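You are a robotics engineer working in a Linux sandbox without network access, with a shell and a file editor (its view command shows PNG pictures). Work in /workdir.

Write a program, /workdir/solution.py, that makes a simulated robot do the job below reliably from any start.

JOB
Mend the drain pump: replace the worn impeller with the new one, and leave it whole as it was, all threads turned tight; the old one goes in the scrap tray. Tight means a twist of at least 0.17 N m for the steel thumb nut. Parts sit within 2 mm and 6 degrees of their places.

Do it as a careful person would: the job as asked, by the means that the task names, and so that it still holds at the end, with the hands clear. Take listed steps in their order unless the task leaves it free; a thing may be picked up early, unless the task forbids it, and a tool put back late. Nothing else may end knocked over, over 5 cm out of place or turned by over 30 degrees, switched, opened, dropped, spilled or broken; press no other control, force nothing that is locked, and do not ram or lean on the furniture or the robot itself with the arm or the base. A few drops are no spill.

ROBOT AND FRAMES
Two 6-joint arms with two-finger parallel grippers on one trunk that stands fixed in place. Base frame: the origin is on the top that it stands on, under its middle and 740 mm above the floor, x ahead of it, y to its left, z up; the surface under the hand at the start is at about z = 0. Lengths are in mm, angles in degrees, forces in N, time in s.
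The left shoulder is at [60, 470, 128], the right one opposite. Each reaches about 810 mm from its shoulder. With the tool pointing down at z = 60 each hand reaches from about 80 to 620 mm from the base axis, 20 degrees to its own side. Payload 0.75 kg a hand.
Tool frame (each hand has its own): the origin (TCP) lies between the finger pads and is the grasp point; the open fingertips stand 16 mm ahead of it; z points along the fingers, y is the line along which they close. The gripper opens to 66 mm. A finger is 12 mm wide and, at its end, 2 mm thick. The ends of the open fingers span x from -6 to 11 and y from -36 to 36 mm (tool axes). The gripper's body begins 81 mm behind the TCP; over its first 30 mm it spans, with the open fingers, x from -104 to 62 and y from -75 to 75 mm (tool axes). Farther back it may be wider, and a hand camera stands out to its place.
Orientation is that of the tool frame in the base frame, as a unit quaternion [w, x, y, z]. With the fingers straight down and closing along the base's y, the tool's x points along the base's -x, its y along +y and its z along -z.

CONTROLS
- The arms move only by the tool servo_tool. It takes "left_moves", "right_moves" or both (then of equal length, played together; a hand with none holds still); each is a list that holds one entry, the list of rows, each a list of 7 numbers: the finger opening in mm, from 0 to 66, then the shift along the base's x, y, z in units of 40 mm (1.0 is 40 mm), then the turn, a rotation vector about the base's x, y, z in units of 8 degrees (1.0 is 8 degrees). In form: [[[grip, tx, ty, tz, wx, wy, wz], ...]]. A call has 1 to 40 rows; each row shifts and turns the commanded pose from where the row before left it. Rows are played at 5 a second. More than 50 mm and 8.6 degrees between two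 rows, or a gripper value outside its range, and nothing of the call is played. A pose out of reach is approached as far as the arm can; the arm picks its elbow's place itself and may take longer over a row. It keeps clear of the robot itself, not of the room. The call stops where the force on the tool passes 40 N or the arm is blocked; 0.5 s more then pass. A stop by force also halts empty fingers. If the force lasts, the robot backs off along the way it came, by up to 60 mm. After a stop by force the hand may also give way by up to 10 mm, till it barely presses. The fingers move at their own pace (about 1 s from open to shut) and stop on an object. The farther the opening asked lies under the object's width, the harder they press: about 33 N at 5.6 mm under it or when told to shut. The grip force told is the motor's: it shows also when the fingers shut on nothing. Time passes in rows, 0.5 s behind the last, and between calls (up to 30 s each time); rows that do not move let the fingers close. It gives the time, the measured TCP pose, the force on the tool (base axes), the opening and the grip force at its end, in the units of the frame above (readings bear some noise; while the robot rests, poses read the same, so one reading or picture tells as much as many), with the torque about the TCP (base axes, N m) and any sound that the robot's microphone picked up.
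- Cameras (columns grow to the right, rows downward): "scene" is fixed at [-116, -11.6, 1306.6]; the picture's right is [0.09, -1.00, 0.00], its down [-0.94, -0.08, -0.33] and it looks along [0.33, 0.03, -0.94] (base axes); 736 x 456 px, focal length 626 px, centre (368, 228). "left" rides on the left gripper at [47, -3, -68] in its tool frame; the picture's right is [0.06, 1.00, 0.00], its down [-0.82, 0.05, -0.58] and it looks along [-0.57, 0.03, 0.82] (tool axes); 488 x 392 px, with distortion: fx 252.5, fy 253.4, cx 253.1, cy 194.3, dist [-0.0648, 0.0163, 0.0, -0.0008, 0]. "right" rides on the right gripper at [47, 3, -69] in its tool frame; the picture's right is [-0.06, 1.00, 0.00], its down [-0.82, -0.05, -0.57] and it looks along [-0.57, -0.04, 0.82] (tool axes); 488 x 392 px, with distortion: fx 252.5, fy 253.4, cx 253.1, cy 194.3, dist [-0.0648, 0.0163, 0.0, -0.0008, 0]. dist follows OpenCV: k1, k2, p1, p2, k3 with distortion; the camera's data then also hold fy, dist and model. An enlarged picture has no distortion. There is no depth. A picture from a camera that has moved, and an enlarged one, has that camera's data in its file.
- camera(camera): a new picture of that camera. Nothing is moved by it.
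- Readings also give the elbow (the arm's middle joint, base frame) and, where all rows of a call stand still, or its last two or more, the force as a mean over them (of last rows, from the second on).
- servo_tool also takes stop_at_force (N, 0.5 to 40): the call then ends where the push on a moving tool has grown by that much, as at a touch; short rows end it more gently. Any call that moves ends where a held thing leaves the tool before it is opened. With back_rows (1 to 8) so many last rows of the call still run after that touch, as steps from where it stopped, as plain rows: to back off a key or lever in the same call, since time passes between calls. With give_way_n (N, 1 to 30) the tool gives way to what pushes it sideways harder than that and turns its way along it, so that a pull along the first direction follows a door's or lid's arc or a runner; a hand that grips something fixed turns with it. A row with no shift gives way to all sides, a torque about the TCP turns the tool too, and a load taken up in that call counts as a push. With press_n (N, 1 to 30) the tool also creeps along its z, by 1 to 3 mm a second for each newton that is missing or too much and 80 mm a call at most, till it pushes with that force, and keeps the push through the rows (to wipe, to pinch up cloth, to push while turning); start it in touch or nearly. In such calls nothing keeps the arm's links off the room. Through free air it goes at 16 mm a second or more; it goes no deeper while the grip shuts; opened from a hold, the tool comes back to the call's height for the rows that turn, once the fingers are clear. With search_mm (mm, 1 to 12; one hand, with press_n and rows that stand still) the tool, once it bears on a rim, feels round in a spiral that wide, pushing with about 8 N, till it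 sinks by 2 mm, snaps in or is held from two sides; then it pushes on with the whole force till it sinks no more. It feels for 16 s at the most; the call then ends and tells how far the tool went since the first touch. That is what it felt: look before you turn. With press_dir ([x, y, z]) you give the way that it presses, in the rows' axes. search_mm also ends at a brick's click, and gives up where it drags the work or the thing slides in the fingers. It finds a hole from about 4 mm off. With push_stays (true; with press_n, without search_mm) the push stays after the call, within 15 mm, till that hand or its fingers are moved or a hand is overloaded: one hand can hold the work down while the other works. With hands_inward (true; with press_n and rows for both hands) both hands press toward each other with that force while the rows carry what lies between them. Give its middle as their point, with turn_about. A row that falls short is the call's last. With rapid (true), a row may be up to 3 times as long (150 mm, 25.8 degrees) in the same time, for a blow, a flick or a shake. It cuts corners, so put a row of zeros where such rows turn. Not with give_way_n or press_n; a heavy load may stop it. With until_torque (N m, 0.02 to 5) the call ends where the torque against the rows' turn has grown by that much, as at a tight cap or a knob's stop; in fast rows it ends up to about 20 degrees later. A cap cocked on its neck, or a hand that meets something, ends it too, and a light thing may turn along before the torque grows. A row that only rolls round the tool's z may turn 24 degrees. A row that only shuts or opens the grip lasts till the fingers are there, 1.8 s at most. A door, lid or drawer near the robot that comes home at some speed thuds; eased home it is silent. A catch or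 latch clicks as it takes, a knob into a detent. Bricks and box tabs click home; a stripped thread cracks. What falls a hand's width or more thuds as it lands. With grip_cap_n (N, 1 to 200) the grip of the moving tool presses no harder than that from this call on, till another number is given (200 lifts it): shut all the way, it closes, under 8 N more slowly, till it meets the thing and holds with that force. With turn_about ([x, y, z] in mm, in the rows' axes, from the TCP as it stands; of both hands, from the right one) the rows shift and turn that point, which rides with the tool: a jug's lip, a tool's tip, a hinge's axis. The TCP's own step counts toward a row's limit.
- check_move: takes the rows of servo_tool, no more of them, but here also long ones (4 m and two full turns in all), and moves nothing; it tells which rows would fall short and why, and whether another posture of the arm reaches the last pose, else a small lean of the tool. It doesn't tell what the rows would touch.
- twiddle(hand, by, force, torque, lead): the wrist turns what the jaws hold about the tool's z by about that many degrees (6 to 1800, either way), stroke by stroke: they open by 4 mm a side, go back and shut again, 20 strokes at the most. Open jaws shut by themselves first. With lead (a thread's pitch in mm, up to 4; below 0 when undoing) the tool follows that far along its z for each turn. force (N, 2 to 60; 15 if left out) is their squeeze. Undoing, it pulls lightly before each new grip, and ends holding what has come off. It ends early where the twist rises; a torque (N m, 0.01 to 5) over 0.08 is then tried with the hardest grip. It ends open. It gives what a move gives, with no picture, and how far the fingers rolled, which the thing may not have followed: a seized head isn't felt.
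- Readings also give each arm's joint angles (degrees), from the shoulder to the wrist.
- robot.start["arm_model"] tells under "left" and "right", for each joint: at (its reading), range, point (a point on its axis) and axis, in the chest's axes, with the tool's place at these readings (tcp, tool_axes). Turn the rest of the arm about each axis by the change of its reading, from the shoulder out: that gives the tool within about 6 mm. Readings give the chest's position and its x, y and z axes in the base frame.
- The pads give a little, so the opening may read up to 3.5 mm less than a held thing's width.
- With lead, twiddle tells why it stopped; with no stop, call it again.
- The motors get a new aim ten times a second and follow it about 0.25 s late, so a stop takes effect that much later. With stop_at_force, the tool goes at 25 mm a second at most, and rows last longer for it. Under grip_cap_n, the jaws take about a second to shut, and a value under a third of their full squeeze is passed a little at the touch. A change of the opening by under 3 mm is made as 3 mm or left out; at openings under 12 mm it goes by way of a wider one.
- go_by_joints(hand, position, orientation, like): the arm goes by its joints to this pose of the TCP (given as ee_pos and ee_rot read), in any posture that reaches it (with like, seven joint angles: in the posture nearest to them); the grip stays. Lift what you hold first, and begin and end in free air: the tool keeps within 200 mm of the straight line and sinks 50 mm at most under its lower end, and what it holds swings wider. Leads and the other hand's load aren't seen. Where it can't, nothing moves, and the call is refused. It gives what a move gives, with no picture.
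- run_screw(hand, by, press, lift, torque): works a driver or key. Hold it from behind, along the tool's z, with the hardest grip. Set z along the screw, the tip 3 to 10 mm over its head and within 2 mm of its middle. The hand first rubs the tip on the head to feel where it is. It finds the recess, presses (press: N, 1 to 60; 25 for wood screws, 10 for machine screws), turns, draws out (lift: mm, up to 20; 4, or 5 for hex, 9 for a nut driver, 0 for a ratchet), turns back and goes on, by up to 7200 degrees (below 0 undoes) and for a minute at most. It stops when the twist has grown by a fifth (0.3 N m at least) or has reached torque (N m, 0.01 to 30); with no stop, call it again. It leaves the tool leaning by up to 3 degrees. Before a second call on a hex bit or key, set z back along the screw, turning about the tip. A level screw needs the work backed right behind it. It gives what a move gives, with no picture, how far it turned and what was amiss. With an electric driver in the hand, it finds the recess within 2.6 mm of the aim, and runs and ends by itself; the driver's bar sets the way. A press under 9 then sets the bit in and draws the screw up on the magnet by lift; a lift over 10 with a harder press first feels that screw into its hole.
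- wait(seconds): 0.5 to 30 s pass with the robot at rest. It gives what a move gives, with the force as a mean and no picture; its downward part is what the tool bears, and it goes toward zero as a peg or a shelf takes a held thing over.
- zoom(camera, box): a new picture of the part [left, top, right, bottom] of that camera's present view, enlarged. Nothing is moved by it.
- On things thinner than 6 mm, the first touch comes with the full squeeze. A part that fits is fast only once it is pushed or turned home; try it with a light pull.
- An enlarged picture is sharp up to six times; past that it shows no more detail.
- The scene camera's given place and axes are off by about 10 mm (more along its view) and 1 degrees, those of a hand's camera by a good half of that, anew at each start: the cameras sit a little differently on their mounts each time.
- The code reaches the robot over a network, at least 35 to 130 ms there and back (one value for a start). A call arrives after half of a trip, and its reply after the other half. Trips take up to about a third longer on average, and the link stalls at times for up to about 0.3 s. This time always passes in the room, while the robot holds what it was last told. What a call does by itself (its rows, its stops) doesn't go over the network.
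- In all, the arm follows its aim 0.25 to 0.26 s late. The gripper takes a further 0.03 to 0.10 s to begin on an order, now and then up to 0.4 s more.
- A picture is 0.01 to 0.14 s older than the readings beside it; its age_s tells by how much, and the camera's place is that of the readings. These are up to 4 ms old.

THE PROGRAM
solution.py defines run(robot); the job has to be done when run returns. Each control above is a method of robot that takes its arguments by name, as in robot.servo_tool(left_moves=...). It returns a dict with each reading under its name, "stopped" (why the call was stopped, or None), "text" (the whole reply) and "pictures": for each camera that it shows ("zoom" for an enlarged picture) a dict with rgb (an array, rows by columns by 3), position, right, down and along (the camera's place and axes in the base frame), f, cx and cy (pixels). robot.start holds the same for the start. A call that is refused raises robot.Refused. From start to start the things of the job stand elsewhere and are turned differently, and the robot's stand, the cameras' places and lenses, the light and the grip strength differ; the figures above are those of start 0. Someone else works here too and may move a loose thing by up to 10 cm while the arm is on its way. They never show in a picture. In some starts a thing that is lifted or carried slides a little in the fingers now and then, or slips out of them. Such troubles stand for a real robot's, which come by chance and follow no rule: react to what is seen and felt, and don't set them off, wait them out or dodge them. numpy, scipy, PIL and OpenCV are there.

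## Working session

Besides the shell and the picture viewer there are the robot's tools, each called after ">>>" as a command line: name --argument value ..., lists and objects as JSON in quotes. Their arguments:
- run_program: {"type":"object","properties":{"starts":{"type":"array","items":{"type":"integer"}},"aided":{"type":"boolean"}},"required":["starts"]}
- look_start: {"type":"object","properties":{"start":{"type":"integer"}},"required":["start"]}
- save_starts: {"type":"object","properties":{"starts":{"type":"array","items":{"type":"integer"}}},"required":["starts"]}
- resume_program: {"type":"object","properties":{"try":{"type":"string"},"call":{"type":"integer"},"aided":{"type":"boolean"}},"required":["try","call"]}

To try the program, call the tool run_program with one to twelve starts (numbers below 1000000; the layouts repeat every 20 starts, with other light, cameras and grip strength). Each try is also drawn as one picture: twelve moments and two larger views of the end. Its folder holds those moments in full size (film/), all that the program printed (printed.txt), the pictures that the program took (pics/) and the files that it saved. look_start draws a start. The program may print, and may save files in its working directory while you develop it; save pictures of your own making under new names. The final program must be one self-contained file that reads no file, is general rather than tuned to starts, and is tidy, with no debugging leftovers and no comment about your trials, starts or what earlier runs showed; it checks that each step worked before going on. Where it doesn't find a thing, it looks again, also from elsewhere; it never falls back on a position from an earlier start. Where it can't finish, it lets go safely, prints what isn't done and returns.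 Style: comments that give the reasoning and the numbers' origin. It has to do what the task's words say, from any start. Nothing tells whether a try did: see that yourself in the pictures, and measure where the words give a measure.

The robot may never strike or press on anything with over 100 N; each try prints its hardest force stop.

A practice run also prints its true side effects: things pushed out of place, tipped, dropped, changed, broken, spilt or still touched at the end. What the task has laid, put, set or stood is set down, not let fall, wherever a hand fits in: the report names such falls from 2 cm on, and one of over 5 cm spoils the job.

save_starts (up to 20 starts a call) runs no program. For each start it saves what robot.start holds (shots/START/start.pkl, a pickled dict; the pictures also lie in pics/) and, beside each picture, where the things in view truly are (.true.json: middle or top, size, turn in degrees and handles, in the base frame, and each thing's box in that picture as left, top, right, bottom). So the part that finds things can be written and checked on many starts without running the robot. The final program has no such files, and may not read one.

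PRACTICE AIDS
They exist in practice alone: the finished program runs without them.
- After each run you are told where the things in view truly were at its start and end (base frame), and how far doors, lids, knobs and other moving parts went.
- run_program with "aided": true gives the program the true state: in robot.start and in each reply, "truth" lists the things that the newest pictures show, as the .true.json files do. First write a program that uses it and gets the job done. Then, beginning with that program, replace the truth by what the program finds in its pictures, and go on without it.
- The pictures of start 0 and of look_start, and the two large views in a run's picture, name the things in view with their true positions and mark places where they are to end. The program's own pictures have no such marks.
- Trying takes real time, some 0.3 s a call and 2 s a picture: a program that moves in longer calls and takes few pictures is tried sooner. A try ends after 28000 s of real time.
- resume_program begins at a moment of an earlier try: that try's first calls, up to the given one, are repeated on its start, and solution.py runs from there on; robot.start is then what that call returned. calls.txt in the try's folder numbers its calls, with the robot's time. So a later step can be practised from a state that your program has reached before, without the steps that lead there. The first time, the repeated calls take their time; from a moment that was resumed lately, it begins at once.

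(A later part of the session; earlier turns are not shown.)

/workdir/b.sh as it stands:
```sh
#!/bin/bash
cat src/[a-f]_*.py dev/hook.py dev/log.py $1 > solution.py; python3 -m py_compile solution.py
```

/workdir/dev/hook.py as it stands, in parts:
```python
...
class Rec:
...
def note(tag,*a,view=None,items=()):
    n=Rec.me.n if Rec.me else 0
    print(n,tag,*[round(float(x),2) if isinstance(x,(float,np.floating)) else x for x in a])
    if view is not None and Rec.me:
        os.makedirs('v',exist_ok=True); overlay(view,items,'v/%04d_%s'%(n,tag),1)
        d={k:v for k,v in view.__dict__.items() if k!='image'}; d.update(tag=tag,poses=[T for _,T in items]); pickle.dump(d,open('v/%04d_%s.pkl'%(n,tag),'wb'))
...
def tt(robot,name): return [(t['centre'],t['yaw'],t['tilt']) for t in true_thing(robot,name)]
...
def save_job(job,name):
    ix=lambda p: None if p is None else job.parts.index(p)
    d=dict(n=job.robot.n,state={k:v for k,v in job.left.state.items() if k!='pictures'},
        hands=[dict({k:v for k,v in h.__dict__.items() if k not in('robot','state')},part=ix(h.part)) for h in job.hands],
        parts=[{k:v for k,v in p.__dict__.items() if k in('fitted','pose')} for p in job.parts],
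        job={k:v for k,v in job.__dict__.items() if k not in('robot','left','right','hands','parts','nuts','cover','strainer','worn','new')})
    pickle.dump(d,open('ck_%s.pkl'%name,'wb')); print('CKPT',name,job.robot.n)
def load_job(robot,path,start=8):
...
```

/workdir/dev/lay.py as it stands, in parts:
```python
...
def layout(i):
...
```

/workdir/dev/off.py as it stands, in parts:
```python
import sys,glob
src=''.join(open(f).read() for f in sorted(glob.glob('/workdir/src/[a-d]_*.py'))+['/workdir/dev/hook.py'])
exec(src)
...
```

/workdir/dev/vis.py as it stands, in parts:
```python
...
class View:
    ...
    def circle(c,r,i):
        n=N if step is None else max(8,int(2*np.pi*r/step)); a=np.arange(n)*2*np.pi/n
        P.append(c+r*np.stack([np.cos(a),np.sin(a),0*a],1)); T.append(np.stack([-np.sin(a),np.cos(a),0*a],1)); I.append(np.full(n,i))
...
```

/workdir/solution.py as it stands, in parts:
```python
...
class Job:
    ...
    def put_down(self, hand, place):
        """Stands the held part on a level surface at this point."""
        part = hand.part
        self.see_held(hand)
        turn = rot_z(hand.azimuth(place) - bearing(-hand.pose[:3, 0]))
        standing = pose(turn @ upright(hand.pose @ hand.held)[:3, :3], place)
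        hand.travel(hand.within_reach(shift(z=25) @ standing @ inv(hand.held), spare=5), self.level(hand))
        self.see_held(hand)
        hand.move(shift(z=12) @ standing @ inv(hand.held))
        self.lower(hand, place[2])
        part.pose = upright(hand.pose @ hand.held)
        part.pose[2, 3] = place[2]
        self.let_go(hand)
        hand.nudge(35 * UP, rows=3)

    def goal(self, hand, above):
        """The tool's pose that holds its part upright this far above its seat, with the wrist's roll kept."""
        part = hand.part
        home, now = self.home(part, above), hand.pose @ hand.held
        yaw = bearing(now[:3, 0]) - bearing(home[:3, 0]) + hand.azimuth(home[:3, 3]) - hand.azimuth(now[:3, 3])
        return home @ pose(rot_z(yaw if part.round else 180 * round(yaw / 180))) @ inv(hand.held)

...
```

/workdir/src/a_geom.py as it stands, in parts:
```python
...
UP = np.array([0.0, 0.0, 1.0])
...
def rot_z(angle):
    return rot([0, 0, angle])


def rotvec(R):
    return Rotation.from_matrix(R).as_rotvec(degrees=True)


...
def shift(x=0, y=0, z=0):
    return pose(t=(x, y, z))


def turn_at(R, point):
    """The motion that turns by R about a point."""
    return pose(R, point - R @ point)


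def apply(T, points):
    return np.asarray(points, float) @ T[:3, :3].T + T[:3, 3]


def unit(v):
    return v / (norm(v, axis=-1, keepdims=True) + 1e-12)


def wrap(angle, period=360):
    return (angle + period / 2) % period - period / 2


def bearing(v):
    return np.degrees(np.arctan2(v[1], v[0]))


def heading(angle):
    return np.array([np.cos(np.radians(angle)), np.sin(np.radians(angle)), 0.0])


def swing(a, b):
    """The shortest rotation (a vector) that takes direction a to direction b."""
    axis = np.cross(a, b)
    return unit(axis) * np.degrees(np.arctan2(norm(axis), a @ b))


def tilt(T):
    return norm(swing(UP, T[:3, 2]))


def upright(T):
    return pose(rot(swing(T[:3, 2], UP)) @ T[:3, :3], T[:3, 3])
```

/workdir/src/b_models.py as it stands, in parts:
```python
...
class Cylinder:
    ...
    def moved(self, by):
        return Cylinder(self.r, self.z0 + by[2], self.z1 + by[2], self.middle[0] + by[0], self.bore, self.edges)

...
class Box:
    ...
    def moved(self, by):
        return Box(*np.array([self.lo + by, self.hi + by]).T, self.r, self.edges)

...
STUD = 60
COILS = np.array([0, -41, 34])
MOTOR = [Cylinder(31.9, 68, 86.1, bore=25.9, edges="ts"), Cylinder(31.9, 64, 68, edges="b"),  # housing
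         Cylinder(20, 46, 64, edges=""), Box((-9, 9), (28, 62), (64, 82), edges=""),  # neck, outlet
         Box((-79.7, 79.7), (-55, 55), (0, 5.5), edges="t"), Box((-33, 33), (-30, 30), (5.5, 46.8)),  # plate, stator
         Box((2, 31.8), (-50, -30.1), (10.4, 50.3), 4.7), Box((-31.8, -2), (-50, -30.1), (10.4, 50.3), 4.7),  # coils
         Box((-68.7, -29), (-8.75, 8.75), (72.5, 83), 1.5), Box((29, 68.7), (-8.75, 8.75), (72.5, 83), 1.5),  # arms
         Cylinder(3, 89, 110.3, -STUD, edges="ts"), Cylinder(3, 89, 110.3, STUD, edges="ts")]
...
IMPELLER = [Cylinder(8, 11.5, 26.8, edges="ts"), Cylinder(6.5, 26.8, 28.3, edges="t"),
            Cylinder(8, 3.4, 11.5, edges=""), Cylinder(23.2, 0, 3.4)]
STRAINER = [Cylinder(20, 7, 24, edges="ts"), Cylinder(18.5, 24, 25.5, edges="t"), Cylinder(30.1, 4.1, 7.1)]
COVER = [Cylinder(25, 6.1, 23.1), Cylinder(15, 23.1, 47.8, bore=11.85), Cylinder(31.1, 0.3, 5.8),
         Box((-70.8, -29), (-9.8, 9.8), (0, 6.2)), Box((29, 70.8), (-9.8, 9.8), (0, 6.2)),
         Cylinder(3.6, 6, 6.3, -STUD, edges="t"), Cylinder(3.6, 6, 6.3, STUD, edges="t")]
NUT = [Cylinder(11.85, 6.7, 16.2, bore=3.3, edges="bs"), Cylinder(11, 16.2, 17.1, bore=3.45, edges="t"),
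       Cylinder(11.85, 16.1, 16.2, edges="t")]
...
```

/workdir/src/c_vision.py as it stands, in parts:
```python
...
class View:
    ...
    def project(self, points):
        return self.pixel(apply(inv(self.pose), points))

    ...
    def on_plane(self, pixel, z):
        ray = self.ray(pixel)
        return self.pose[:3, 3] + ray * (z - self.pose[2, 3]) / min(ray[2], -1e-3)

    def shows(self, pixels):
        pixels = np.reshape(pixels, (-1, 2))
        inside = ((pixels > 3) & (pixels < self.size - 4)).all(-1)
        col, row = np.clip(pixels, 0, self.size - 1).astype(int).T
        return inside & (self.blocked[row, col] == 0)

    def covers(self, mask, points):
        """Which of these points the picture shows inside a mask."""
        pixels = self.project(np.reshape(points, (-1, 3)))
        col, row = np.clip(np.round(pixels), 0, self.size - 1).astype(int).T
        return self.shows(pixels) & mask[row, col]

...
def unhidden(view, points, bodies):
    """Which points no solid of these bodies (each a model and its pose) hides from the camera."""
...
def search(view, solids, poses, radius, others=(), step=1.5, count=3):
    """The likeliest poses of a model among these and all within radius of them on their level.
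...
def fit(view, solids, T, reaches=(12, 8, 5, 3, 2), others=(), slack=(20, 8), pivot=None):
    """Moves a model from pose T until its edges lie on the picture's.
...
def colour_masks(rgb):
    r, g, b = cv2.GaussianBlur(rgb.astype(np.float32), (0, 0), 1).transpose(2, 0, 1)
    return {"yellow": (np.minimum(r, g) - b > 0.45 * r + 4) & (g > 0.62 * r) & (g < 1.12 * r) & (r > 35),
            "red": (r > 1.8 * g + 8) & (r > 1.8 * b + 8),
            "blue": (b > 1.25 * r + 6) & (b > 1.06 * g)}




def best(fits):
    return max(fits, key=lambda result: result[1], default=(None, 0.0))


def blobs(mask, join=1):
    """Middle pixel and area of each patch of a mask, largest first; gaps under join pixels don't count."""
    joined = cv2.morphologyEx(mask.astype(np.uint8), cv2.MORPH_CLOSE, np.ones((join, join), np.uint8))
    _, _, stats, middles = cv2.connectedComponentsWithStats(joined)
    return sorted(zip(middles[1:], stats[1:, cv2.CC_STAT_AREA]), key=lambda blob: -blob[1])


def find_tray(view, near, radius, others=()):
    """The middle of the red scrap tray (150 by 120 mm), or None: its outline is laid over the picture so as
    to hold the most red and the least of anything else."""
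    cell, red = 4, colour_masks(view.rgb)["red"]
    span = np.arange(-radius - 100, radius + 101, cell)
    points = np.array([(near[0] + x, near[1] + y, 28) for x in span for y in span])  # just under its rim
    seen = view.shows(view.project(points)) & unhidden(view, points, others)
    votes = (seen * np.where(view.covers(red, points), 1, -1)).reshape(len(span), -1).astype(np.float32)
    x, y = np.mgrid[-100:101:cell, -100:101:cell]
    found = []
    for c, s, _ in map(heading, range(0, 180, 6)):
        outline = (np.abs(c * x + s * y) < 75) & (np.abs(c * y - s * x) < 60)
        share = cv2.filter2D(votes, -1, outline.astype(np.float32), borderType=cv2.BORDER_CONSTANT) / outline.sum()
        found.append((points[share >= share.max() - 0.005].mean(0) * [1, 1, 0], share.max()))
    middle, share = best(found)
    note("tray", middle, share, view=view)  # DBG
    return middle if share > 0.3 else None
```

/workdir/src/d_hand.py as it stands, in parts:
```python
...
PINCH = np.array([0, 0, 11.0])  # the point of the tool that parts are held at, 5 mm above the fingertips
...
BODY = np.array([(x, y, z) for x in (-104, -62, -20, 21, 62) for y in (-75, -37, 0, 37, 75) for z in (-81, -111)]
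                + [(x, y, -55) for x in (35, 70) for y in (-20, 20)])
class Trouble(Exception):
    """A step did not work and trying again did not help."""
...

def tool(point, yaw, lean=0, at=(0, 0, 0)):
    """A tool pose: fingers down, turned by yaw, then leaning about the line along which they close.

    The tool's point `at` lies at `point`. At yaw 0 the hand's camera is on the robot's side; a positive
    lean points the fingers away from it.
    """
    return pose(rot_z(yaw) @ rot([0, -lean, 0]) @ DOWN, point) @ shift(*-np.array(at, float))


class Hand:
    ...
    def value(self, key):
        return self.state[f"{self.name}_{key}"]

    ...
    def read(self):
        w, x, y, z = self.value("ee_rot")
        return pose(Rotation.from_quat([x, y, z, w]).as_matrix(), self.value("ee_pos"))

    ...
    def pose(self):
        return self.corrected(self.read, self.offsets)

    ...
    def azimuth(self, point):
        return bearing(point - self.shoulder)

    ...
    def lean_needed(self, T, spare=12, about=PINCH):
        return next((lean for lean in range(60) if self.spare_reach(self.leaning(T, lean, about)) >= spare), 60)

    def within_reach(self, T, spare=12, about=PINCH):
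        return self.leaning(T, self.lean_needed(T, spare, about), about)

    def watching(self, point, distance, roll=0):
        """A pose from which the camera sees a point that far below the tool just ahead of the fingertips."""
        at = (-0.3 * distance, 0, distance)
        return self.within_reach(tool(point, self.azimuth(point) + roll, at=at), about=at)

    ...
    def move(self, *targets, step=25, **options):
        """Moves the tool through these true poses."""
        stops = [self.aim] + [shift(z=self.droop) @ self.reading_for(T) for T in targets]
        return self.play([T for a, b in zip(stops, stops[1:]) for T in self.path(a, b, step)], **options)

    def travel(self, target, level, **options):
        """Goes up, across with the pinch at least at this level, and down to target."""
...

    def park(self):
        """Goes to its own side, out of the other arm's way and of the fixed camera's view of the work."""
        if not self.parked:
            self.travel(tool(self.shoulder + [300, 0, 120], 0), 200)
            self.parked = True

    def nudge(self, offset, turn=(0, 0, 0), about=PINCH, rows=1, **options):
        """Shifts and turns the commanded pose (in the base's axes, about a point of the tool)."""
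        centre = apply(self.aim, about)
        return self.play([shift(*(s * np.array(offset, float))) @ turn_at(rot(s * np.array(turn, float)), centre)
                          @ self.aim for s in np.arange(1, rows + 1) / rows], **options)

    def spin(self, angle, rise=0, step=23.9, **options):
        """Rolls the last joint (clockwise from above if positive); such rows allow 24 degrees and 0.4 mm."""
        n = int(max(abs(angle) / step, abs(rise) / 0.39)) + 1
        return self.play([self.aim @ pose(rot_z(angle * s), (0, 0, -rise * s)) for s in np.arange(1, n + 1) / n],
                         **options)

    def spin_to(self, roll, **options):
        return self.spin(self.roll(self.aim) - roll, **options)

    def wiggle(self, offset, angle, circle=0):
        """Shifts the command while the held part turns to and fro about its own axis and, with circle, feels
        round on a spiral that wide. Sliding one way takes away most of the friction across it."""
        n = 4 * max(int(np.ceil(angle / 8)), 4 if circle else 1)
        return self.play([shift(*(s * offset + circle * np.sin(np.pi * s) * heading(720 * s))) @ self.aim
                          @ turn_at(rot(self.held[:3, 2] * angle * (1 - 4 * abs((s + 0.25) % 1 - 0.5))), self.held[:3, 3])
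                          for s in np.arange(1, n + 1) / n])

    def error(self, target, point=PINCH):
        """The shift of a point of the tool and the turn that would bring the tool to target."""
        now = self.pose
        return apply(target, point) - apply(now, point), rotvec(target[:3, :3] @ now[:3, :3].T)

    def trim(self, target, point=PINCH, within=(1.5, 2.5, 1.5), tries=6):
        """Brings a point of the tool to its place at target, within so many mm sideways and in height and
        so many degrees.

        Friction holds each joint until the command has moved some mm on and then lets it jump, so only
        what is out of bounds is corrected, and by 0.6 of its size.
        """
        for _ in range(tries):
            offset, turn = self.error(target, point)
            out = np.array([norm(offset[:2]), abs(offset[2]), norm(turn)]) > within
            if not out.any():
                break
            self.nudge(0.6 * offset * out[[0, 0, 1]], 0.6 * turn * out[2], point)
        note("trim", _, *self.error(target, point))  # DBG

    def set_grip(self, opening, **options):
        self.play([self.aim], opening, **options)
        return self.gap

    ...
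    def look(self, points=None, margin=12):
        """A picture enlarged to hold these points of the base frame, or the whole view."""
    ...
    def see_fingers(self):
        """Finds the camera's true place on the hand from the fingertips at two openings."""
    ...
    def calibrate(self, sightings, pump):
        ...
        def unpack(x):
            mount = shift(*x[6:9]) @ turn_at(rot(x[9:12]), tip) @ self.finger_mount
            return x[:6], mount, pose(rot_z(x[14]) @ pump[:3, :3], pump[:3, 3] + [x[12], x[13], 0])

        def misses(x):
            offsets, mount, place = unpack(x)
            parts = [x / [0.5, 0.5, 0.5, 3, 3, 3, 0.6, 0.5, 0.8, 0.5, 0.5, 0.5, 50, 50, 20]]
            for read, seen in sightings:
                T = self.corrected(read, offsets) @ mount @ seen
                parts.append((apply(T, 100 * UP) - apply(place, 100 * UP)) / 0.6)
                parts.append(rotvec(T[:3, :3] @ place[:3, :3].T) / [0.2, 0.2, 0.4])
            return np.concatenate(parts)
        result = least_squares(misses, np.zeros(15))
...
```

View /workdir/m1.png

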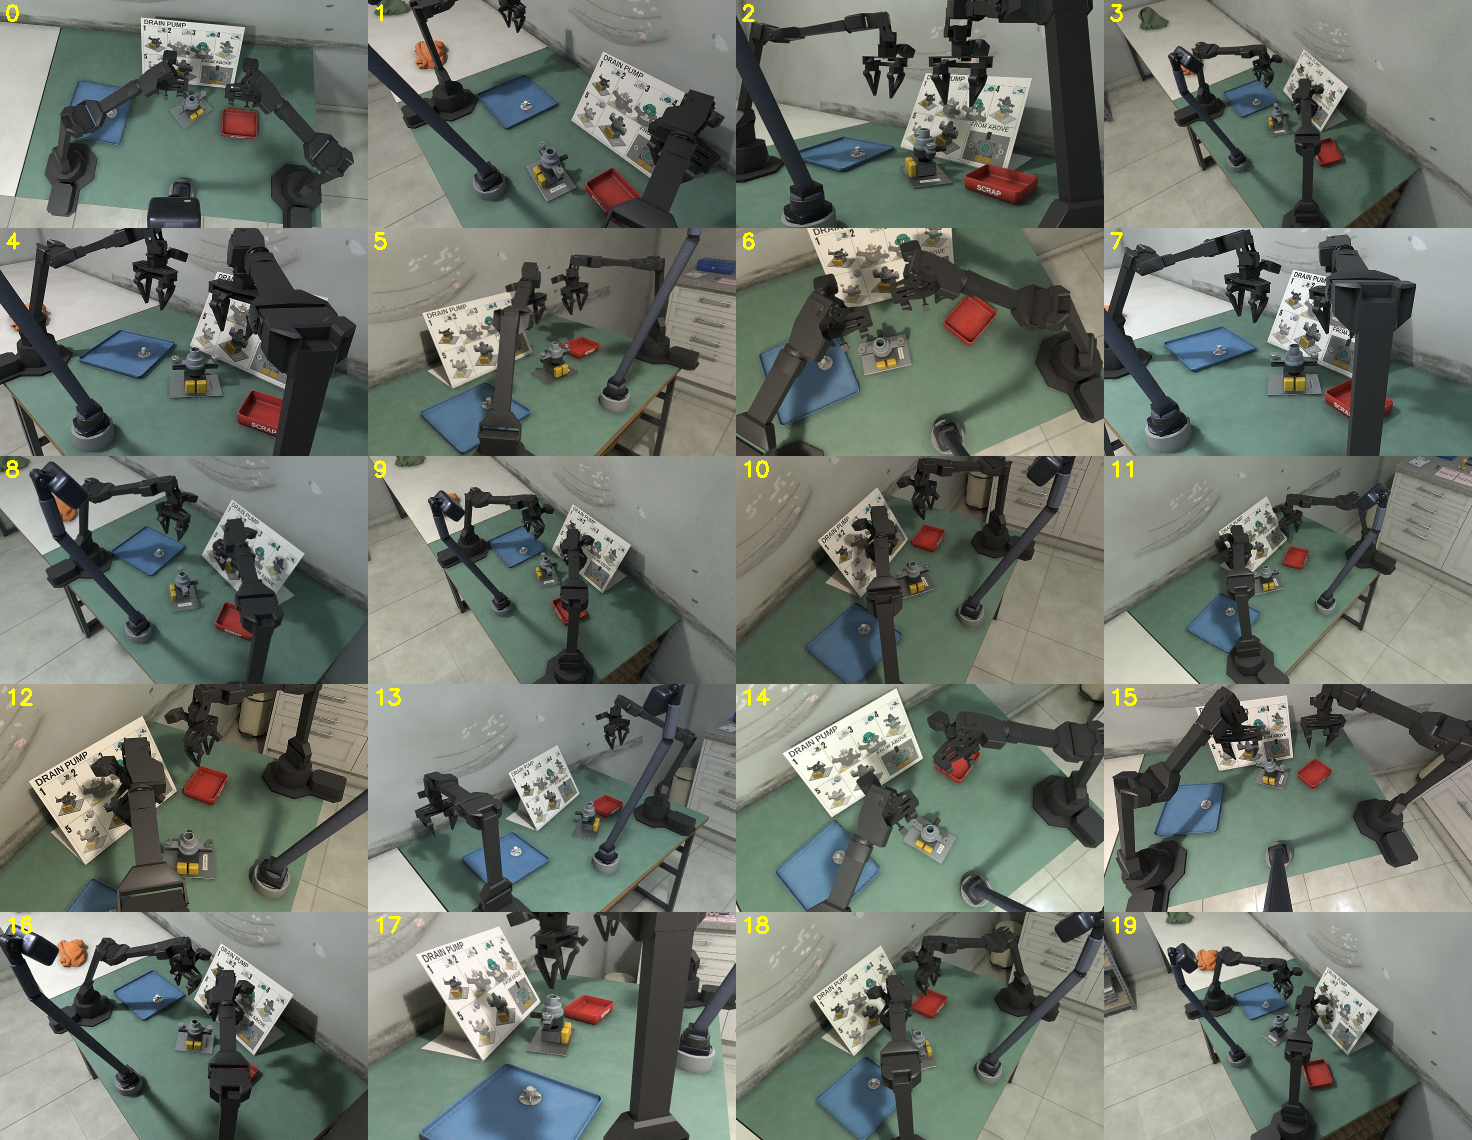

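```bash
cd /workdir
python3 - <<'EOF'
s=open('src/c_vision.py').read()
s=s.replace('''            "blue": (b > 1.25 * r + 6) & (b > 1.06 * g)}
''','''            "blue": (b > 1.25 * r + 6) & (b > 1.06 * g)}


def mat_mask(rgb):
    """The pixels with the hue of the green mat, whatever the camera's colour cast and in shadow too."""
    light = np.log(cv2.GaussianBlur(rgb.astype(np.float32), (0, 0), 1.2) + 6)
    hue = light - light.mean(2, keepdims=True)
    green = (hue[..., 1] > 0.06) & (hue[..., 1] > hue[..., 2]) & (hue[..., 1] > hue[..., 0] + 0.08)
    usual = np.median(hue[green], 0) if green.any() else np.zeros(3)
    return norm(hue - usual, axis=2) < 0.5 * norm(usual)
''')
s+='''

class Table:
    """A map of the table, put together from the hands' pictures: where the bare mat is, and the trays."""
    CELL = 4
    POINTS = np.moveaxis(np.mgrid[0:640:CELL, -640:640:CELL, 0:1][..., 0], 0, 2).astype(float)

    def __init__(self):
        self.mat, self.blue, self.red = np.zeros((3, *self.POINTS.shape[:2]), bool)
        self.things = []  # middle and area of whatever small lies on the mat or in a tray

    def add(self, view, others):
        points = self.POINTS.reshape(-1, 3)
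        clear = unhidden(view, points, others)
        masks = colour_masks(view.rgb)
        mat, blue, red = ((clear & view.covers(mask, points)).reshape(self.mat.shape)
                          for mask in (mat_mask(view.rgb), masks["blue"], masks["red"]))
        self.mat, self.blue, self.red = self.mat | mat, self.blue | blue, self.red | red
        odd = (clear & view.shows(view.project(points))).reshape(mat.shape) & ~(mat | blue | red)
        odd = cv2.morphologyEx(odd.astype(np.uint8), cv2.MORPH_OPEN, np.ones((4, 4), np.uint8))
        self.things += [(self.POINTS[0, 0] + self.CELL * np.array([row, col, 0]), area * self.CELL ** 2)
                        for (col, row), area in blobs(odd) if area * self.CELL ** 2 < 15000]

    def at(self, layer, points):
        cells = np.round((points - self.POINTS[0, 0])[..., :2] / self.CELL).astype(int)
        row, col = np.moveaxis(np.clip(cells, 0, np.array(layer.shape) - 1), -1, 0)
        return layer[row, col]

    def room(self):
        """How far the bare mat reaches round each cell."""
        mat = np.pad(cv2.medianBlur(self.mat.astype(np.uint8), 3), 1)
        return cv2.distanceTransform(mat, cv2.DIST_L2, 5)[1:-1, 1:-1] * self.CELL

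    def low(self):
        """Where nothing stands higher than a tray. The seams between mat and trays are closed."""
        return cv2.morphologyEx((self.mat | self.blue | self.red).astype(np.uint8), cv2.MORPH_CLOSE,
                                np.ones((19, 19), np.uint8)) > 0
'''
open('src/c_vision.py','w').write(s)

s=open('src/d_hand.py').read()
a=s.index('    def park(self'); b=s.index('    def nudge(self')
s=s[:a]+'''    def overlook(self, inward):
        """Holds the camera 400 mm over the table, turned so many degrees from ahead toward the middle."""
        yaw = -self.side * inward
        self.travel(tool(self.shoulder + 250 * heading(yaw) + 220 * UP, yaw, 15), 200)

    def park(self):
        if not self.parked:
            self.overlook(15)
            self.parked = True

'''+s[b:]
s=s.replace('''                parts.append((apply(T, 100 * UP) - apply(place, 100 * UP)) / 0.6)
                parts.append(rotvec(T[:3, :3] @ place[:3, :3].T) / [0.2, 0.2, 0.4])
''','''                blur = max(1, norm(seen[:3, 3]) / 300) ** 2  # a far sighting tells less
                parts.append((apply(T, 100 * UP) - apply(place, 100 * UP)) / (0.6 * blur))
                parts.append(rotvec(T[:3, :3] @ place[:3, :3].T) / [0.2, 0.2, 0.4] / blur)
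''')
s=s.replace('''            return x[:6], mount, pose(rot_z(x[14]) @ pump[:3, :3], pump[:3, 3] + [x[12], x[13], 0])''',
'''            return x[:6], mount, pose(rot_z(bearing(pump[:3, 0]) + x[14]), (*(pump[:2, 3] + x[12:14]), 0))''')
s=s.replace("0.5, 0.5, 0.5, 50, 50, 20]]","0.5, 0.5, 0.5, 200, 200, 50]]")
s=s.replace('''    def watching(self''','''    def roll_range(self, T):
        """How far the wrist may roll either way at T: to 10 degrees from its ends, unless the gripper's body
        would come within 65 mm of the axis of the robot's pole."""
        def limit(sense):
            for roll in range(0, 165, 5):
                body = apply(T @ pose(rot_z(self.roll(T) - sense * (roll + 5))), BODY)
                if roll >= 45 and norm(body[:, :2], axis=1).min() < 65:
                    return sense * roll
            return sense * 165
        return limit(-1), limit(1)

    def watching(self''')
open('src/d_hand.py','w').write(s)
EOF
cat > src/e_job.py <<'EOF'
# ---------------------------------------------------------------- the parts, and seeing them

PUMP_BOX = [(x, y, z) for x in (-80, 80) for y, z in ((-55, 0), (55, 0), (0, 112))]
THREAD = 6  # a nut comes free 6 mm above its seat, after six turns
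FOUND = 0.55  # a right fit finds 0.6 to 0.95 of a model's edges, a wrong one up to 0.45


class Part:
    """A loose part. seat: where its foot sits in the pump's frame. entry: how far above that it first meets
    the pump. pinch, width, squeeze: at what height, across how many mm and how hard it is held."""

    def __init__(self, name, solids, seat, entry, pinch, width, squeeze, radius, wiggle, push):
        self.name, self.solids, self.seat, self.entry = name, solids, np.array(seat, float), entry
        self.pinch, self.width, self.squeeze, self.radius = pinch, width, squeeze, radius
        self.wiggle, self.push = wiggle, push  # by how many degrees and N it is helped into its seat
        self.round = solids is not COVER
        self.fitted, self.rise = True, 0  # on the pump, and how far above its seat
        self.pose = None  # where it stands while it is off the pump
        self.hand, self.spot = None, None  # the hand that takes it off and fits it, and its place meanwhile

    def box(self, T, margin=0):
        r = self.radius + margin
        return apply(T, [(x, y, z) for x in (-r, r) for y in (-r, r) for z in (0, self.pinch + 12)])


class Bench:
    """What is known of the things on the table, and the looking that keeps it true."""

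    def __init__(self, robot):
        state = dict(robot.start)
        self.left, self.right = self.hands = [Hand(robot, name, state) for name in ("left", "right")]
        self.nuts = [Part("thumb nut", NUT, (x, 0, 95.3), 16.1, 12, 23, 33, 12, 7, 5) for x in (-STUD, STUD)]
        self.cover = Part("cover", COVER, (0, 0, 89.2), 22.2, 35, 29, 33, 72, 1.2, 5)
        self.strainer = Part("strainer", STRAINER, (0, 0, 82.1), 4.1, 19, 39, 14, 30, 7, 5)  # thin plastic
        self.worn, self.new = (Part(name, IMPELLER, (0, 0, 68.2), 15.5, 22, 15, 33, 24, 40, 11)
                               for name in ("worn impeller", "new impeller"))
        self.new.fitted = False
        self.parts = [*self.nuts, self.cover, self.strainer, self.worn, self.new]
        self.pump = self.table = self.tray = None

    def home(self, part, above=0):
        return self.pump @ shift(*(part.seat + above * UP))

    def place(self, part):
        return self.home(part, part.rise) if part.fitted else part.pose

    def pump_solids(self, without=None):
        return MOTOR + [solid.moved(part.seat + part.rise * UP) for part in self.parts
                        if part.fitted and part is not without for solid in part.solids]

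    def make_room(self, hand):
        for other in self.hands:
            if other is not hand:
                other.park()

    def carried(self, hand):
        return [(hand.part.solids, hand.pose @ hand.held)] if hand.part else []

    # -------- from high up

    def find_pump(self, hand):
        """Looks for the yellow coils and tries the pump's shape there; the leaflet's drawings don't fit it."""
        solids = self.pump_solids()
        for inward in (55, 35, 75, 15):
            hand.overlook(inward)
            whole = hand.look()
            for pixel, _ in blobs(colour_masks(whole.rgb)["yellow"], 5)[:4]:
                coils, eye = whole.on_plane(pixel, COILS[2]), whole.pose[:3, 3]
                if coils[0] > 620 or norm(coils - hand.shoulder) > 950:  # beyond both arms' reach
                    continue
                view = hand.look(coils + [(x, y, z) for x in (-90, 90) for y in (-90, 90) for z in (-30, 70)], 4)
                # Until it is calibrated, the camera's aim is up to 7 degrees off, and so the distance by 12 %.
                poses = [pose(rot_z(yaw), eye + k * (coils - eye)) @ shift(*-COILS)
                         for k in (0.88, 1, 1.12) for yaw in range(0, 360, 6)]
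                T, score = best(fit(view, solids, T, (14, 10, 8, 6, 4, 3, 2), self.carried(hand), (40, 8), 60 * UP)
                                for T in search(view, solids, poses, 15, self.carried(hand), step=3, count=5))
                note("found", score, coils, T, view=view, items=[(solids, T)]) if T is None else note("found", score, coils, T[:3, 3], bearing(T[:3, 0]), tilt(T), view=view, items=[(solids, T)])  # DBG
                if score >= FOUND:
                    return view, T
        raise Trouble("the pump is not to be seen")

    def calibrate(self, hand):
        """Learns the hand's errors from its fingers and five sightings of the pump; returns the pump's pose."""
        self.make_room(hand)
        for inward in (15, 35, 55):
            hand.overlook(inward)
            share = hand.see_fingers()
            note("fingers", share, (hand.mount - hand.given_mount)[:3, 3], hand.pads.ravel())  # DBG
            if share > 0.6:
                break
        solids = self.pump_solids()
        for _ in range(3):
            view, T = self.find_pump(hand)
            sightings = [(view.read, inv(view.pose) @ T)]
            pump, misfit = hand.calibrate(sightings, T)
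            further = max(0, 0.7 * (norm((pump[:3, 3] - hand.shoulder)[:2]) - 540))  # a leaning hand keeps off
            for distance, roll in ((140, 0), (100, -70), (100, 70), (90, 0)):
                hand.travel(hand.watching(apply(pump, 100 * UP), distance + further, roll), 0)
                view = hand.look(apply(pump, PUMP_BOX), 25)
                turned = [pump @ pose(rot_z(yaw)) for yaw in (-8, -4, 0, 4, 8)]
                T, score = best(fit(view, solids, T, (12, 8, 6, 4, 3, 2), (), (20, 8), 90 * UP)
                                for T in [pump] + search(view, solids, turned, 36, step=2, count=2))
                note("cal", score, apply(T, 100 * UP) - apply(pump, 100 * UP), rotvec(T[:3, :3] @ pump[:3, :3].T), view=view, items=[(solids, T)])  # DBG
                if score < FOUND:
                    break
                sightings.append((view.read, inv(view.pose) @ T))
                pump, misfit = hand.calibrate(sightings, pump)
            note("calibrated", misfit, hand.offsets, (hand.mount - hand.given_mount)[:3, 3], pump[:3, 3], bearing(pump[:3, 0]))  # DBG
            if len(sightings) == 5 and misfit < 3:
                return pump
        raise Trouble(f"the {hand.name} hand's sightings of the pump disagree")

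    def calibrate_both(self):
        """One hand's sightings can't tell the error of its first joint, but the two hands have to agree."""
        pumps = [self.calibrate(hand) for hand in self.hands]

        def turned(angles):
            return [turn_at(rot_z(a), hand.shoulder) @ T for a, hand, T in zip(angles, self.hands, pumps)]

        def misses(angles):
            apart = inv(turned(angles)[0]) @ turned(angles)[1]
            return np.r_[angles / 0.7, apart[:2, 3] / 2, bearing(apart[:3, 0]) / 0.7]
        angles = least_squares(misses, np.zeros(2)).x
        note("tie", angles, misses(angles))  # DBG
        self.pump = pumps[1]
        if norm(pumps[0][:3, 3] - pumps[1][:3, 3]) < 30:  # else it was moved between the two
            self.pump = turned(angles)[1]
            for hand, angle in zip(self.hands, angles):
                hand.offsets[0] += angle

    def survey(self):
        """Maps the table anew and finds the scrap tray."""
        self.table, trays = Table(), []
        for hand in sorted(self.hands, key=lambda hand: hand.parked):
            self.make_room(hand)
            for inward in (65, 15):
                hand.overlook(inward)
                view, others = hand.look(), [(self.pump_solids(), self.pump), *self.carried(hand)]
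                self.table.add(view, others)
                trays.append(find_tray(view, (320, -250), 250, others))
            hand.parked = True
        self.tray = best(trays)[0]

    # -------- from close by

    def see_pump(self, hand, without=None):
        """Refreshes the pump's pose as this hand sees it from where it is. A part whose height is in doubt
        is left out of the fit."""
        view, solids, others = hand.look(apply(self.pump, PUMP_BOX)), self.pump_solids(without), self.carried(hand)
        if without:
            others.append((without.solids, self.home(without, without.rise)))

        def refine(T):
            return fit(view, solids, T, (10, 6, 4, 3, 2), others, (8, 8, 2, 0.5, 0.5, 5), 90 * UP)
        T, score = refine(self.pump)
        if score < 0.75:
            turned = [self.pump @ pose(rot_z(yaw)) for yaw in range(-12, 13, 3)]
            T, score = best([(T, score), *map(refine, search(view, solids, turned, 30, others))])
        note("pump", score, apply(T, 100 * UP) - apply(self.pump, 100 * UP), rotvec(T[:3, :3] @ self.pump[:3, :3].T), view=view, items=[(solids, T), *others])  # DBG
        if score < FOUND:
            raise Moved
        self.pump = T
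        return view

    def see_fitted(self, hand, part):
        """Measures how far above its seat a part stands on the pump."""
        view = self.see_pump(hand, part)
        others = [(self.pump_solids(part), self.pump)]
        T, score = best(fit(view, part.solids, self.home(part, z), (4, 3, 2), others, (0.4, 0.4, 3, 2, 2, 1))
                        for z in np.arange(0, part.entry + 2, 2.5))
        T = inv(self.home(part)) @ T
        note("fitted", part.name, score, T[:3, 3], tilt(T), view=view, items=[(part.solids, self.home(part) @ T), *others])  # DBG
        if score < FOUND:
            raise Lost
        part.rise = max(0, T[2, 3])
        return part.rise, tilt(T)

    def see_held(self, hand):
        """Refreshes the held part's pose in the fingers, where it may have slid."""
        part = hand.part
        view = hand.look(part.box(hand.pose @ hand.held, 3))
        view.pose = hand.mount  # so the fit is in the tool's frame, where the pads centre the part in y
        held, score = fit(view, part.solids, hand.held, (24, 14, 8, 5, 3, 2), slack=(4, 1, 4, 1.5, 5, 5),
                          pivot=part.pinch * UP)
        note("held", score, apply(held, part.pinch * UP), swing(-UP, held[:3, 2]), view=view, items=[(part.solids, held)])  # DBG
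        if score >= FOUND:
            hand.held = held
        return score >= FOUND

    def see_loose(self, hand, part, radius):
        """Looks for a part that stands within radius of where it was."""
        view = hand.look(part.box(part.pose, radius))
        poses = [part.pose]
        if not part.round:
            poses = [T @ pose(rot_z(yaw)) for T in search(view, part.solids[:3], poses, radius)
                     for yaw in range(-90, 90, 3)]
        T, score = best(fit(view, part.solids, T, (8, 5, 3, 2), slack=(5, 5, 2, 1, 1, 5))
                        for T in search(view, part.solids, poses, radius if part.round else 2))
        if T is not None: note("loose", part.name, score, T[:3, 3], T[:3, 3] - part.pose[:3, 3], view=view, items=[(part.solids, T)])  # DBG
        if score >= FOUND:
            part.pose = upright(T)
        return score >= FOUND

    def see(self, hand, part, radius):
        if part.fitted:
            self.see_pump(hand)
        elif not self.see_loose(hand, part, radius):
            raise Lost
EOF
cat > src/f_work.py <<'EOF'
# ---------------------------------------------------------------- the work

class Job(Bench):

    # -------- who does what, and where the parts wait

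    def hand_for(self, point):
        return min(self.hands, key=lambda hand: norm(point - hand.shoulder))

    def clear(self, T, low):
        """Whether the gripper's body at T keeps off the pole, the pump's upper half and the leaflet."""
        body = apply(T, BODY)
        x, y, z = apply(inv(self.pump), body).T
        over_pump = np.hypot(np.maximum(np.abs(x) - 50, 0), y)
        known = self.table.at(low, body) | (body[:, 0] < 200) | (over_pump < 110)
        return norm(body[:, :2], axis=1).min() > 75 and ((over_pump > 52) | (z > 155)).all() and known.all()

    def free_spot(self, part, helper=None):
        """The place on the bare mat, nearest to the pump, where the part's own hand can stand it with the
        fingers straight down, and a helper can too if it leans."""
        room, low = self.table.room(), self.table.low()
        spots = self.table.POINTS[::2, ::2].reshape(-1, 3)
        spots = spots[self.table.at(room, spots) > max(part.radius, part.width / 2 + 15) + 14]
        spots = spots[np.abs(norm((spots - part.hand.shoulder)[:, :2], axis=1) - 410) < 150]
        for other in self.parts:
            for taken in (other.spot, None if other.fitted or other.pose is None else other.pose[:3, 3]):
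                if other is not part and taken is not None:  # 35 mm between two parts leave room for a finger
                    spots = spots[norm(spots - taken, axis=1) > part.radius + other.radius + 35]
        cost = norm(spots - (helper.shoulder if helper else self.pump[:3, 3]), axis=1)
        for spot in spots[np.argsort(cost)]:
            pinch = spot + part.pinch * UP
            poses = [hand.within_reach(tool(pinch, hand.azimuth(spot), at=PINCH), spare=25)
                     for hand in (part.hand, helper) if hand]
            if all(self.clear(T, low) and tilt(T) > 135 for T in poses):
                return spot
        raise Trouble(f"there is no free place for the {part.name}")

    def plan(self):
        """The nearer hand does the work, but a nut that it can't reach upright is the other hand's."""
        main = self.hand_for(self.pump[:3, 3])
        for part in self.parts:
            seat = self.home(part)[:3, 3]
            part.hand = main if norm((seat - main.shoulder)[:2]) < 540 else self.hand_for(seat)
        passed = self.worn if main is self.left else self.new
        passed.spot = self.free_spot(passed, self.right if main is self.left else self.left)
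        for part in (self.cover, self.strainer, *self.nuts):
            part.spot = self.free_spot(part)
        note("plan", self.tray, [(p.name, p.hand.name, p.spot) for p in self.parts])  # DBG

    # -------- taking and setting down

    def level(self, hand):
        """The pinch's height at which the fingers, or what they hold, pass 25 mm over the pump."""
        return (137 if self.cover.fitted else 112) + 25 + (hand.part.pinch if hand.part else 5)

    def grasp(self, hand, part, to):
        """The tool's pose for taking a part, such that the arm reaches the part's next pose too."""
        at = self.place(part)
        here, there = (apply(T, part.pinch * UP) for T in (at, to))
        lean = max(hand.lean_needed(tool(point, hand.azimuth(point), at=PINCH), spare=8) for point in (here, there))
        yaw = hand.azimuth(here)
        if not part.round and not part.fitted:  # the wrist is to be straight where the cover's turn matters
            yaw += wrap(hand.azimuth(there) + bearing(at[:3, 0]) - bearing(to[:3, 0]) - yaw, 180)
        return tool(here, yaw, lean, PINCH)

    def reach_for(self, hand, part, to):
        """Brings the open fingers round a part, with a look from 75 mm and one from 20 mm above it."""
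        self.make_room(hand)
        hand.travel(hand.watching(apply(self.place(part), part.pinch * UP), 75), self.level(hand))
        self.see(hand, part, 30)
        above = shift(z=20) @ self.grasp(hand, part, to)
        hand.move(above, grip=part.width + 17)
        hand.trim(above, within=(2, 5, 2))
        self.see(hand, part, 8)
        grasp = self.grasp(hand, part, to)
        hand.nudge(hand.error(grasp)[0], rows=3)
        hand.trim(grasp)

    def close_on(self, hand, part):
        if abs(hand.set_grip(0, grip_cap_n=part.squeeze) - part.width) > 2.5:
            raise Lost
        hand.part, hand.held = part, inv(hand.pose) @ self.place(part)

    def lift(self, hand, height):
        hand.part.fitted = False
        hand.nudge(height * UP, rows=int(height / 7) + 1)
        self.see_held(hand)

    def let_go(self, hand):
        part, hand.part = hand.part, None
        hand.set_grip(part.width + 14)

    def pick(self, hand, part, to):
        self.reach_for(hand, part, to)
        self.close_on(hand, part)
        self.lift(hand, part.entry + 15 if part.fitted else 25)

    def standing(self, hand, point):
        """The tool's pose, with the wrist straight, that holds its part upright with the foot at this point."""
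        turn = rot_z(hand.azimuth(point) - bearing(-hand.pose[:3, 0]))
        return pose(turn @ upright(hand.pose @ hand.held)[:3, :3], point) @ inv(hand.held)

    def put_down(self, hand, point):
        """Stands the held part on a level surface at this point."""
        part = hand.part
        hand.travel(hand.within_reach(self.standing(hand, point + 25 * UP), spare=3), self.level(hand))
        self.see_held(hand)
        hand.move(self.standing(hand, point + 12 * UP))
        hand.trim(self.standing(hand, point + 12 * UP), within=(6, 6, 2.5))
        for _ in range(3):
            # 4 mm beyond makes up for the arm's lag; the arm is soft, so that presses with some 3 N.
            above = (hand.pose @ hand.held)[2, 3] - point[2]
            note("down", above, hand.force)  # DBG
            if above < 1.5:
                break
            hand.nudge(-(above + 4) * UP, rows=int(above / 5) + 1)
        part.pose = upright(hand.pose @ hand.held)
        part.pose[2, 3] = point[2]
        self.let_go(hand)

    # -------- fitting

    def goal(self, hand, above):
        """The tool's pose that holds its part upright this far above its seat, with the wrist's roll kept."""
        part = hand.part
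        home, now = self.home(part, above), hand.pose @ hand.held
        yaw = bearing(now[:3, 0]) - bearing(home[:3, 0]) + hand.azimuth(home[:3, 3]) - hand.azimuth(now[:3, 3])
        return home @ pose(rot_z(yaw if part.round else 180 * round(yaw / 180))) @ inv(hand.held)

    def off_axis(self, hand):
        """The held part's height over its seat, and the shift and turn that would bring it onto its axis."""
        above = (inv(self.home(hand.part)) @ hand.pose @ hand.held)[2, 3]
        return (above, *hand.error(self.goal(hand, above), hand.held[:3, 3]))

    def line_up(self, hand):
        """Steers the part to within 0.7 mm of its axis while it comes down to 3 mm above the entry. Joints
        that keep moving the same way don't stick, and the chamfers take up 1.3 mm."""
        for _ in range(12):
            above, offset, turn = self.off_axis(hand)
            clearance = above - hand.part.entry
            if clearance < 6 and norm(offset[:2]) < 0.7 and norm(turn) < 1:
                break
            hand.nudge(0.6 * offset - np.clip(0.6 * (clearance - 3), -3, 7) * UP, 0.6 * turn * (norm(turn) > 0.6),
                       hand.held[:3, 3])
        note("lined", _, above, offset, turn, hand.force)  # DBG

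    def ease_in(self, hand, rest):
        """Wiggles the part down until it is rest above its seat; False if it won't go.

        The arm gives about 0.7 N for each mm that the command lies beyond it, so the push is bounded both by
        the force that is read and by that lead.
        """
        part, free = hand.part, hand.force[2]
        above, offset, _ = self.off_axis(hand)
        lead = stalls = 0
        while stalls < (5 if above > rest + 2 else 1 if part.push < 10 else 2):
            entered, force = above < part.entry - 2.5, hand.force
            down = min(7, max(above - rest, 0) + 4, 6 + 2 * part.push - lead) * (force[2] - free < part.push)
            # Beyond the 6 N that friction can account for, a sideways force is given way to.
            aside = 0.6 * offset * (not entered) + 0.4 * unit(force * [1, 1, 0]) * max(0, norm(force[:2]) - 6)
            hand.wiggle(aside - down * UP, part.wiggle, 0 if entered or stalls < 2 else 1 + stalls)
            before, (above, offset, _) = above, self.off_axis(hand)
            lead += down - (before - above)
            stalls = stalls + 1 if before - above < 0.7 else 0
            note("ease", above, offset[:2], hand.force, down, lead, stalls)  # DBG
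        hand.nudge(max(0, lead - 3) * UP)
        return above <= rest + 2

    def insert(self, hand):
        """Puts the held part into its place on the pump and lets go of it."""
        part = hand.part
        rest = THREAD if part in self.nuts else 0
        hand.travel(hand.within_reach(self.goal(hand, part.entry + 18), spare=2), self.level(hand))
        for _ in range(5):
            self.see_pump(hand)
            self.see_held(hand)
            self.line_up(hand)
            if self.ease_in(hand, rest):
                part.fitted, part.rise = True, rest
                return self.let_go(hand)
            self.pull(hand, part.entry + 15)
        raise Trouble(f"the {part.name} does not go into its place")

    def pull(self, hand, height):
        """Draws the held part up to this height over its seat. The impeller sits so tight on its shaft that a
        straight pull would lift the pump, so it is twisted off."""
        if hand.part.solids is IMPELLER:
            ends = hand.roll_range(hand.pose)
            for sweep in range(16):
                if self.off_axis(hand)[0] > hand.part.entry + 1:
                    break
                hand.spin_to(0.85 * ends[sweep % 2], rise=4 * (hand.force[2] > -7))
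                note("pull", self.off_axis(hand)[0], hand.force)  # DBG
            hand.spin_to(0)
        rise = height - self.off_axis(hand)[0] + 5
        hand.nudge(rise * UP, rows=int(abs(rise) / 7) + 1)

    # -------- the nuts

    def stroke(self, hand, nut, start, end, squeeze, press=0):
        """Rolls the open fingers back to start, shuts them on the nut and turns it to end."""
        hand.spin_to(start, grip=nut.width + 12)
        for looked in (False, True):
            offset = apply(self.place(nut), nut.pinch * UP) - apply(hand.pose, PINCH)
            if looked or norm(offset[:2]) < 3:
                break
            self.see_pump(hand)
        hand.trim(shift(*offset) @ hand.pose, within=(2.5, 3, 9))
        turns = (end - start) / 360  # the pitch is 1 mm
        hand.spin_to(end, rise=turns - press, grip=0, grip_cap_n=squeeze)
        nut.rise = np.clip(nut.rise + turns, 0, THREAD)
        note("stroke", offset, hand.gap, hand.twist, hand.force, nut.rise)  # DBG
        if abs(hand.gap - nut.width) > 2.5:
            raise Lost

    def unscrew(self, hand, nut):
        self.reach_for(hand, nut, self.home(nut, nut.entry + 5))
        low, high = hand.roll_range(hand.pose)
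        for k in range(int((THREAD + 1.2 - nut.rise) * 360 / (high - low)) + 1):
            self.stroke(hand, nut, low, high, 10 if k else 33)
        hand.spin_to(0, grip=nut.width + 12)
        self.see_fitted(hand, nut)
        hand.trim(self.grasp(hand, nut, self.home(nut, nut.entry + 5)), within=(2, 2, 3))
        self.close_on(hand, nut)
        self.lift(hand, nut.entry + 10)
EOF
python3 - <<'EOF'
s=open('/workdir/src/d_hand.py').read()
s=s.replace('''def tool(point''','''class Moved(Exception):
    """The pump is not where it was."""


def tool(point''')
s=s.replace('''        note("trim", _, *self.error(target, point))  # DBG''','''        if _: note("trim", _, *self.error(target, point))  # DBG''')
open('/workdir/src/d_hand.py','w').write(s)
s=open('/workdir/src/c_vision.py').read()
s=s.replace('''    return middle if share > 0.3 else None''','''    return middle, share''').replace('''(150 by 120 mm), or None: its outline is laid over the picture so as
    to hold the most red and the least of anything else."""''','''(150 by 120 mm) and the share of it that is seen. Its outline is
    laid over the picture so as to hold the most red and the least of anything else."""''')
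open('/workdir/src/c_vision.py','w').write(s)
s=open('/workdir/dev/hook.py').read()
s=s.replace("    print(n,tag,","    print(n,'%.0f'%Rec.me.clock if Rec.me else '',tag,").replace("s.n=0;","s.n=0; s.clock=0;").replace("s.n+=1\n","s.n+=1; s.clock=r.get('clock',s.clock)\n")
s=s.replace("n=job.robot.n","n=Rec.me.n").replace("name,job.robot.n)","name,Rec.me.n)")
s+='''def map_picture(job,name='map'):
    t=job.table; im=np.zeros((*t.mat.shape,3),np.uint8); im[t.low()]=(70,70,70); im[t.blue]=(255,90,0); im[t.red]=(0,0,255); im[t.mat]=(60,140,60)
    im=cv2.resize(im,None,fx=2,fy=2,interpolation=cv2.INTER_NEAREST); P=lambda p:(int((p[1]+640)/2),int(p[0]/2))
    for p,a in t.things: cv2.circle(im,P(p),int(np.sqrt(a/np.pi)/2),(0,255,255),1)
    for p in job.parts:
        if p.spot is not None: cv2.circle(im,P(p.spot),int(p.radius/2),(255,255,255) if p.hand is job.left else (255,0,255),1)
    cv2.polylines(im,[np.array([P(p) for p in apply(job.pump,[(-80,-55,0),(80,-55,0),(80,55,0),(-80,55,0)])])],True,(255,255,255),1)
    if job.tray is not None: cv2.circle(im,P(job.tray),3,(255,255,255),-1)
    cv2.imwrite(name+'.png',im[::-1,::-1])
'''
open('/workdir/dev/hook.py','w').write(s)
EOF
cat > dev/e19.py <<'EOF'
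def run(robot):
    robot=Rec(robot); job=Job(robot); t0=time.time()
    job.calibrate_both(); job.survey(); save_job(job,'survey'); print(job.pump[:3,3],bearing(job.pump[:3,0]),tt(robot,'pump cover'),job.tray,tt(robot,'scrap tray'),tt(robot,'new impeller'),[(p[:2],a) for p,a in job.table.things],time.time()-t0)
    try: job.plan()
    finally: map_picture(job)
    nut=max(job.nuts,key=lambda n:max(norm((job.home(n)[:3,3]-n.hand.shoulder)[:2])-560,200-norm(job.home(n)[:2,3]))); h=nut.hand
    job.reach_for(h,nut,job.home(nut,nut.entry+5)); lo,hi=h.roll_range(h.pose); print(h.name,'range',lo,hi,'lean',180-tilt(h.pose)); save_job(job,'at_nut')
    for s in (1,-1):
        r=robot.check_move(**{h.name+'_moves':[[[40,0,0,0,*(h.aim[:3,2]*s*15/8).tolist()]]*11]})
    h.spin_to(-30); h.set_grip(0,grip_cap_n=33); print('t',h.twist)
    for k in range(5): h.spin(-3); print('  break',h.roll(h.aim).round(1),h.roll(h.read).round(1),h.twist)
    for k in range(2): job.stroke(h,nut,lo,hi,10)
    h.spin_to(0,grip=35); job.see_fitted(h,nut); print(tt(robot,'steel thumb nut'),tt(robot,'pump motor'))
    for k in range(4):
        job.stroke(h,nut,hi,lo,10)
        if h.twist>0.13: break
    h.spin_to(0,grip=35); job.see_fitted(h,nut); print(tt(robot,'steel thumb nut'),tt(robot,'pump motor'))
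    for cap in (10,15,22,33):
        h.spin_to(30,grip=35); h.set_grip(0,grip_cap_n=cap); print('cap',cap,h.gap,h.value('gripper_force'),h.twist)
        for k in (4,4,8,24):
            h.spin(k,step=8.1); print('     roll',h.roll(h.aim).round(1),h.roll(h.read).round(1),round(h.twist,3),h.force)
        h.set_grip(35); h.look(); print(tt(robot,'steel thumb nut'),tt(robot,'pump motor'))
    h.park(); print(time.time()-t0)
EOF
./b.sh dev/e19.py
```

```text
(no output)
```

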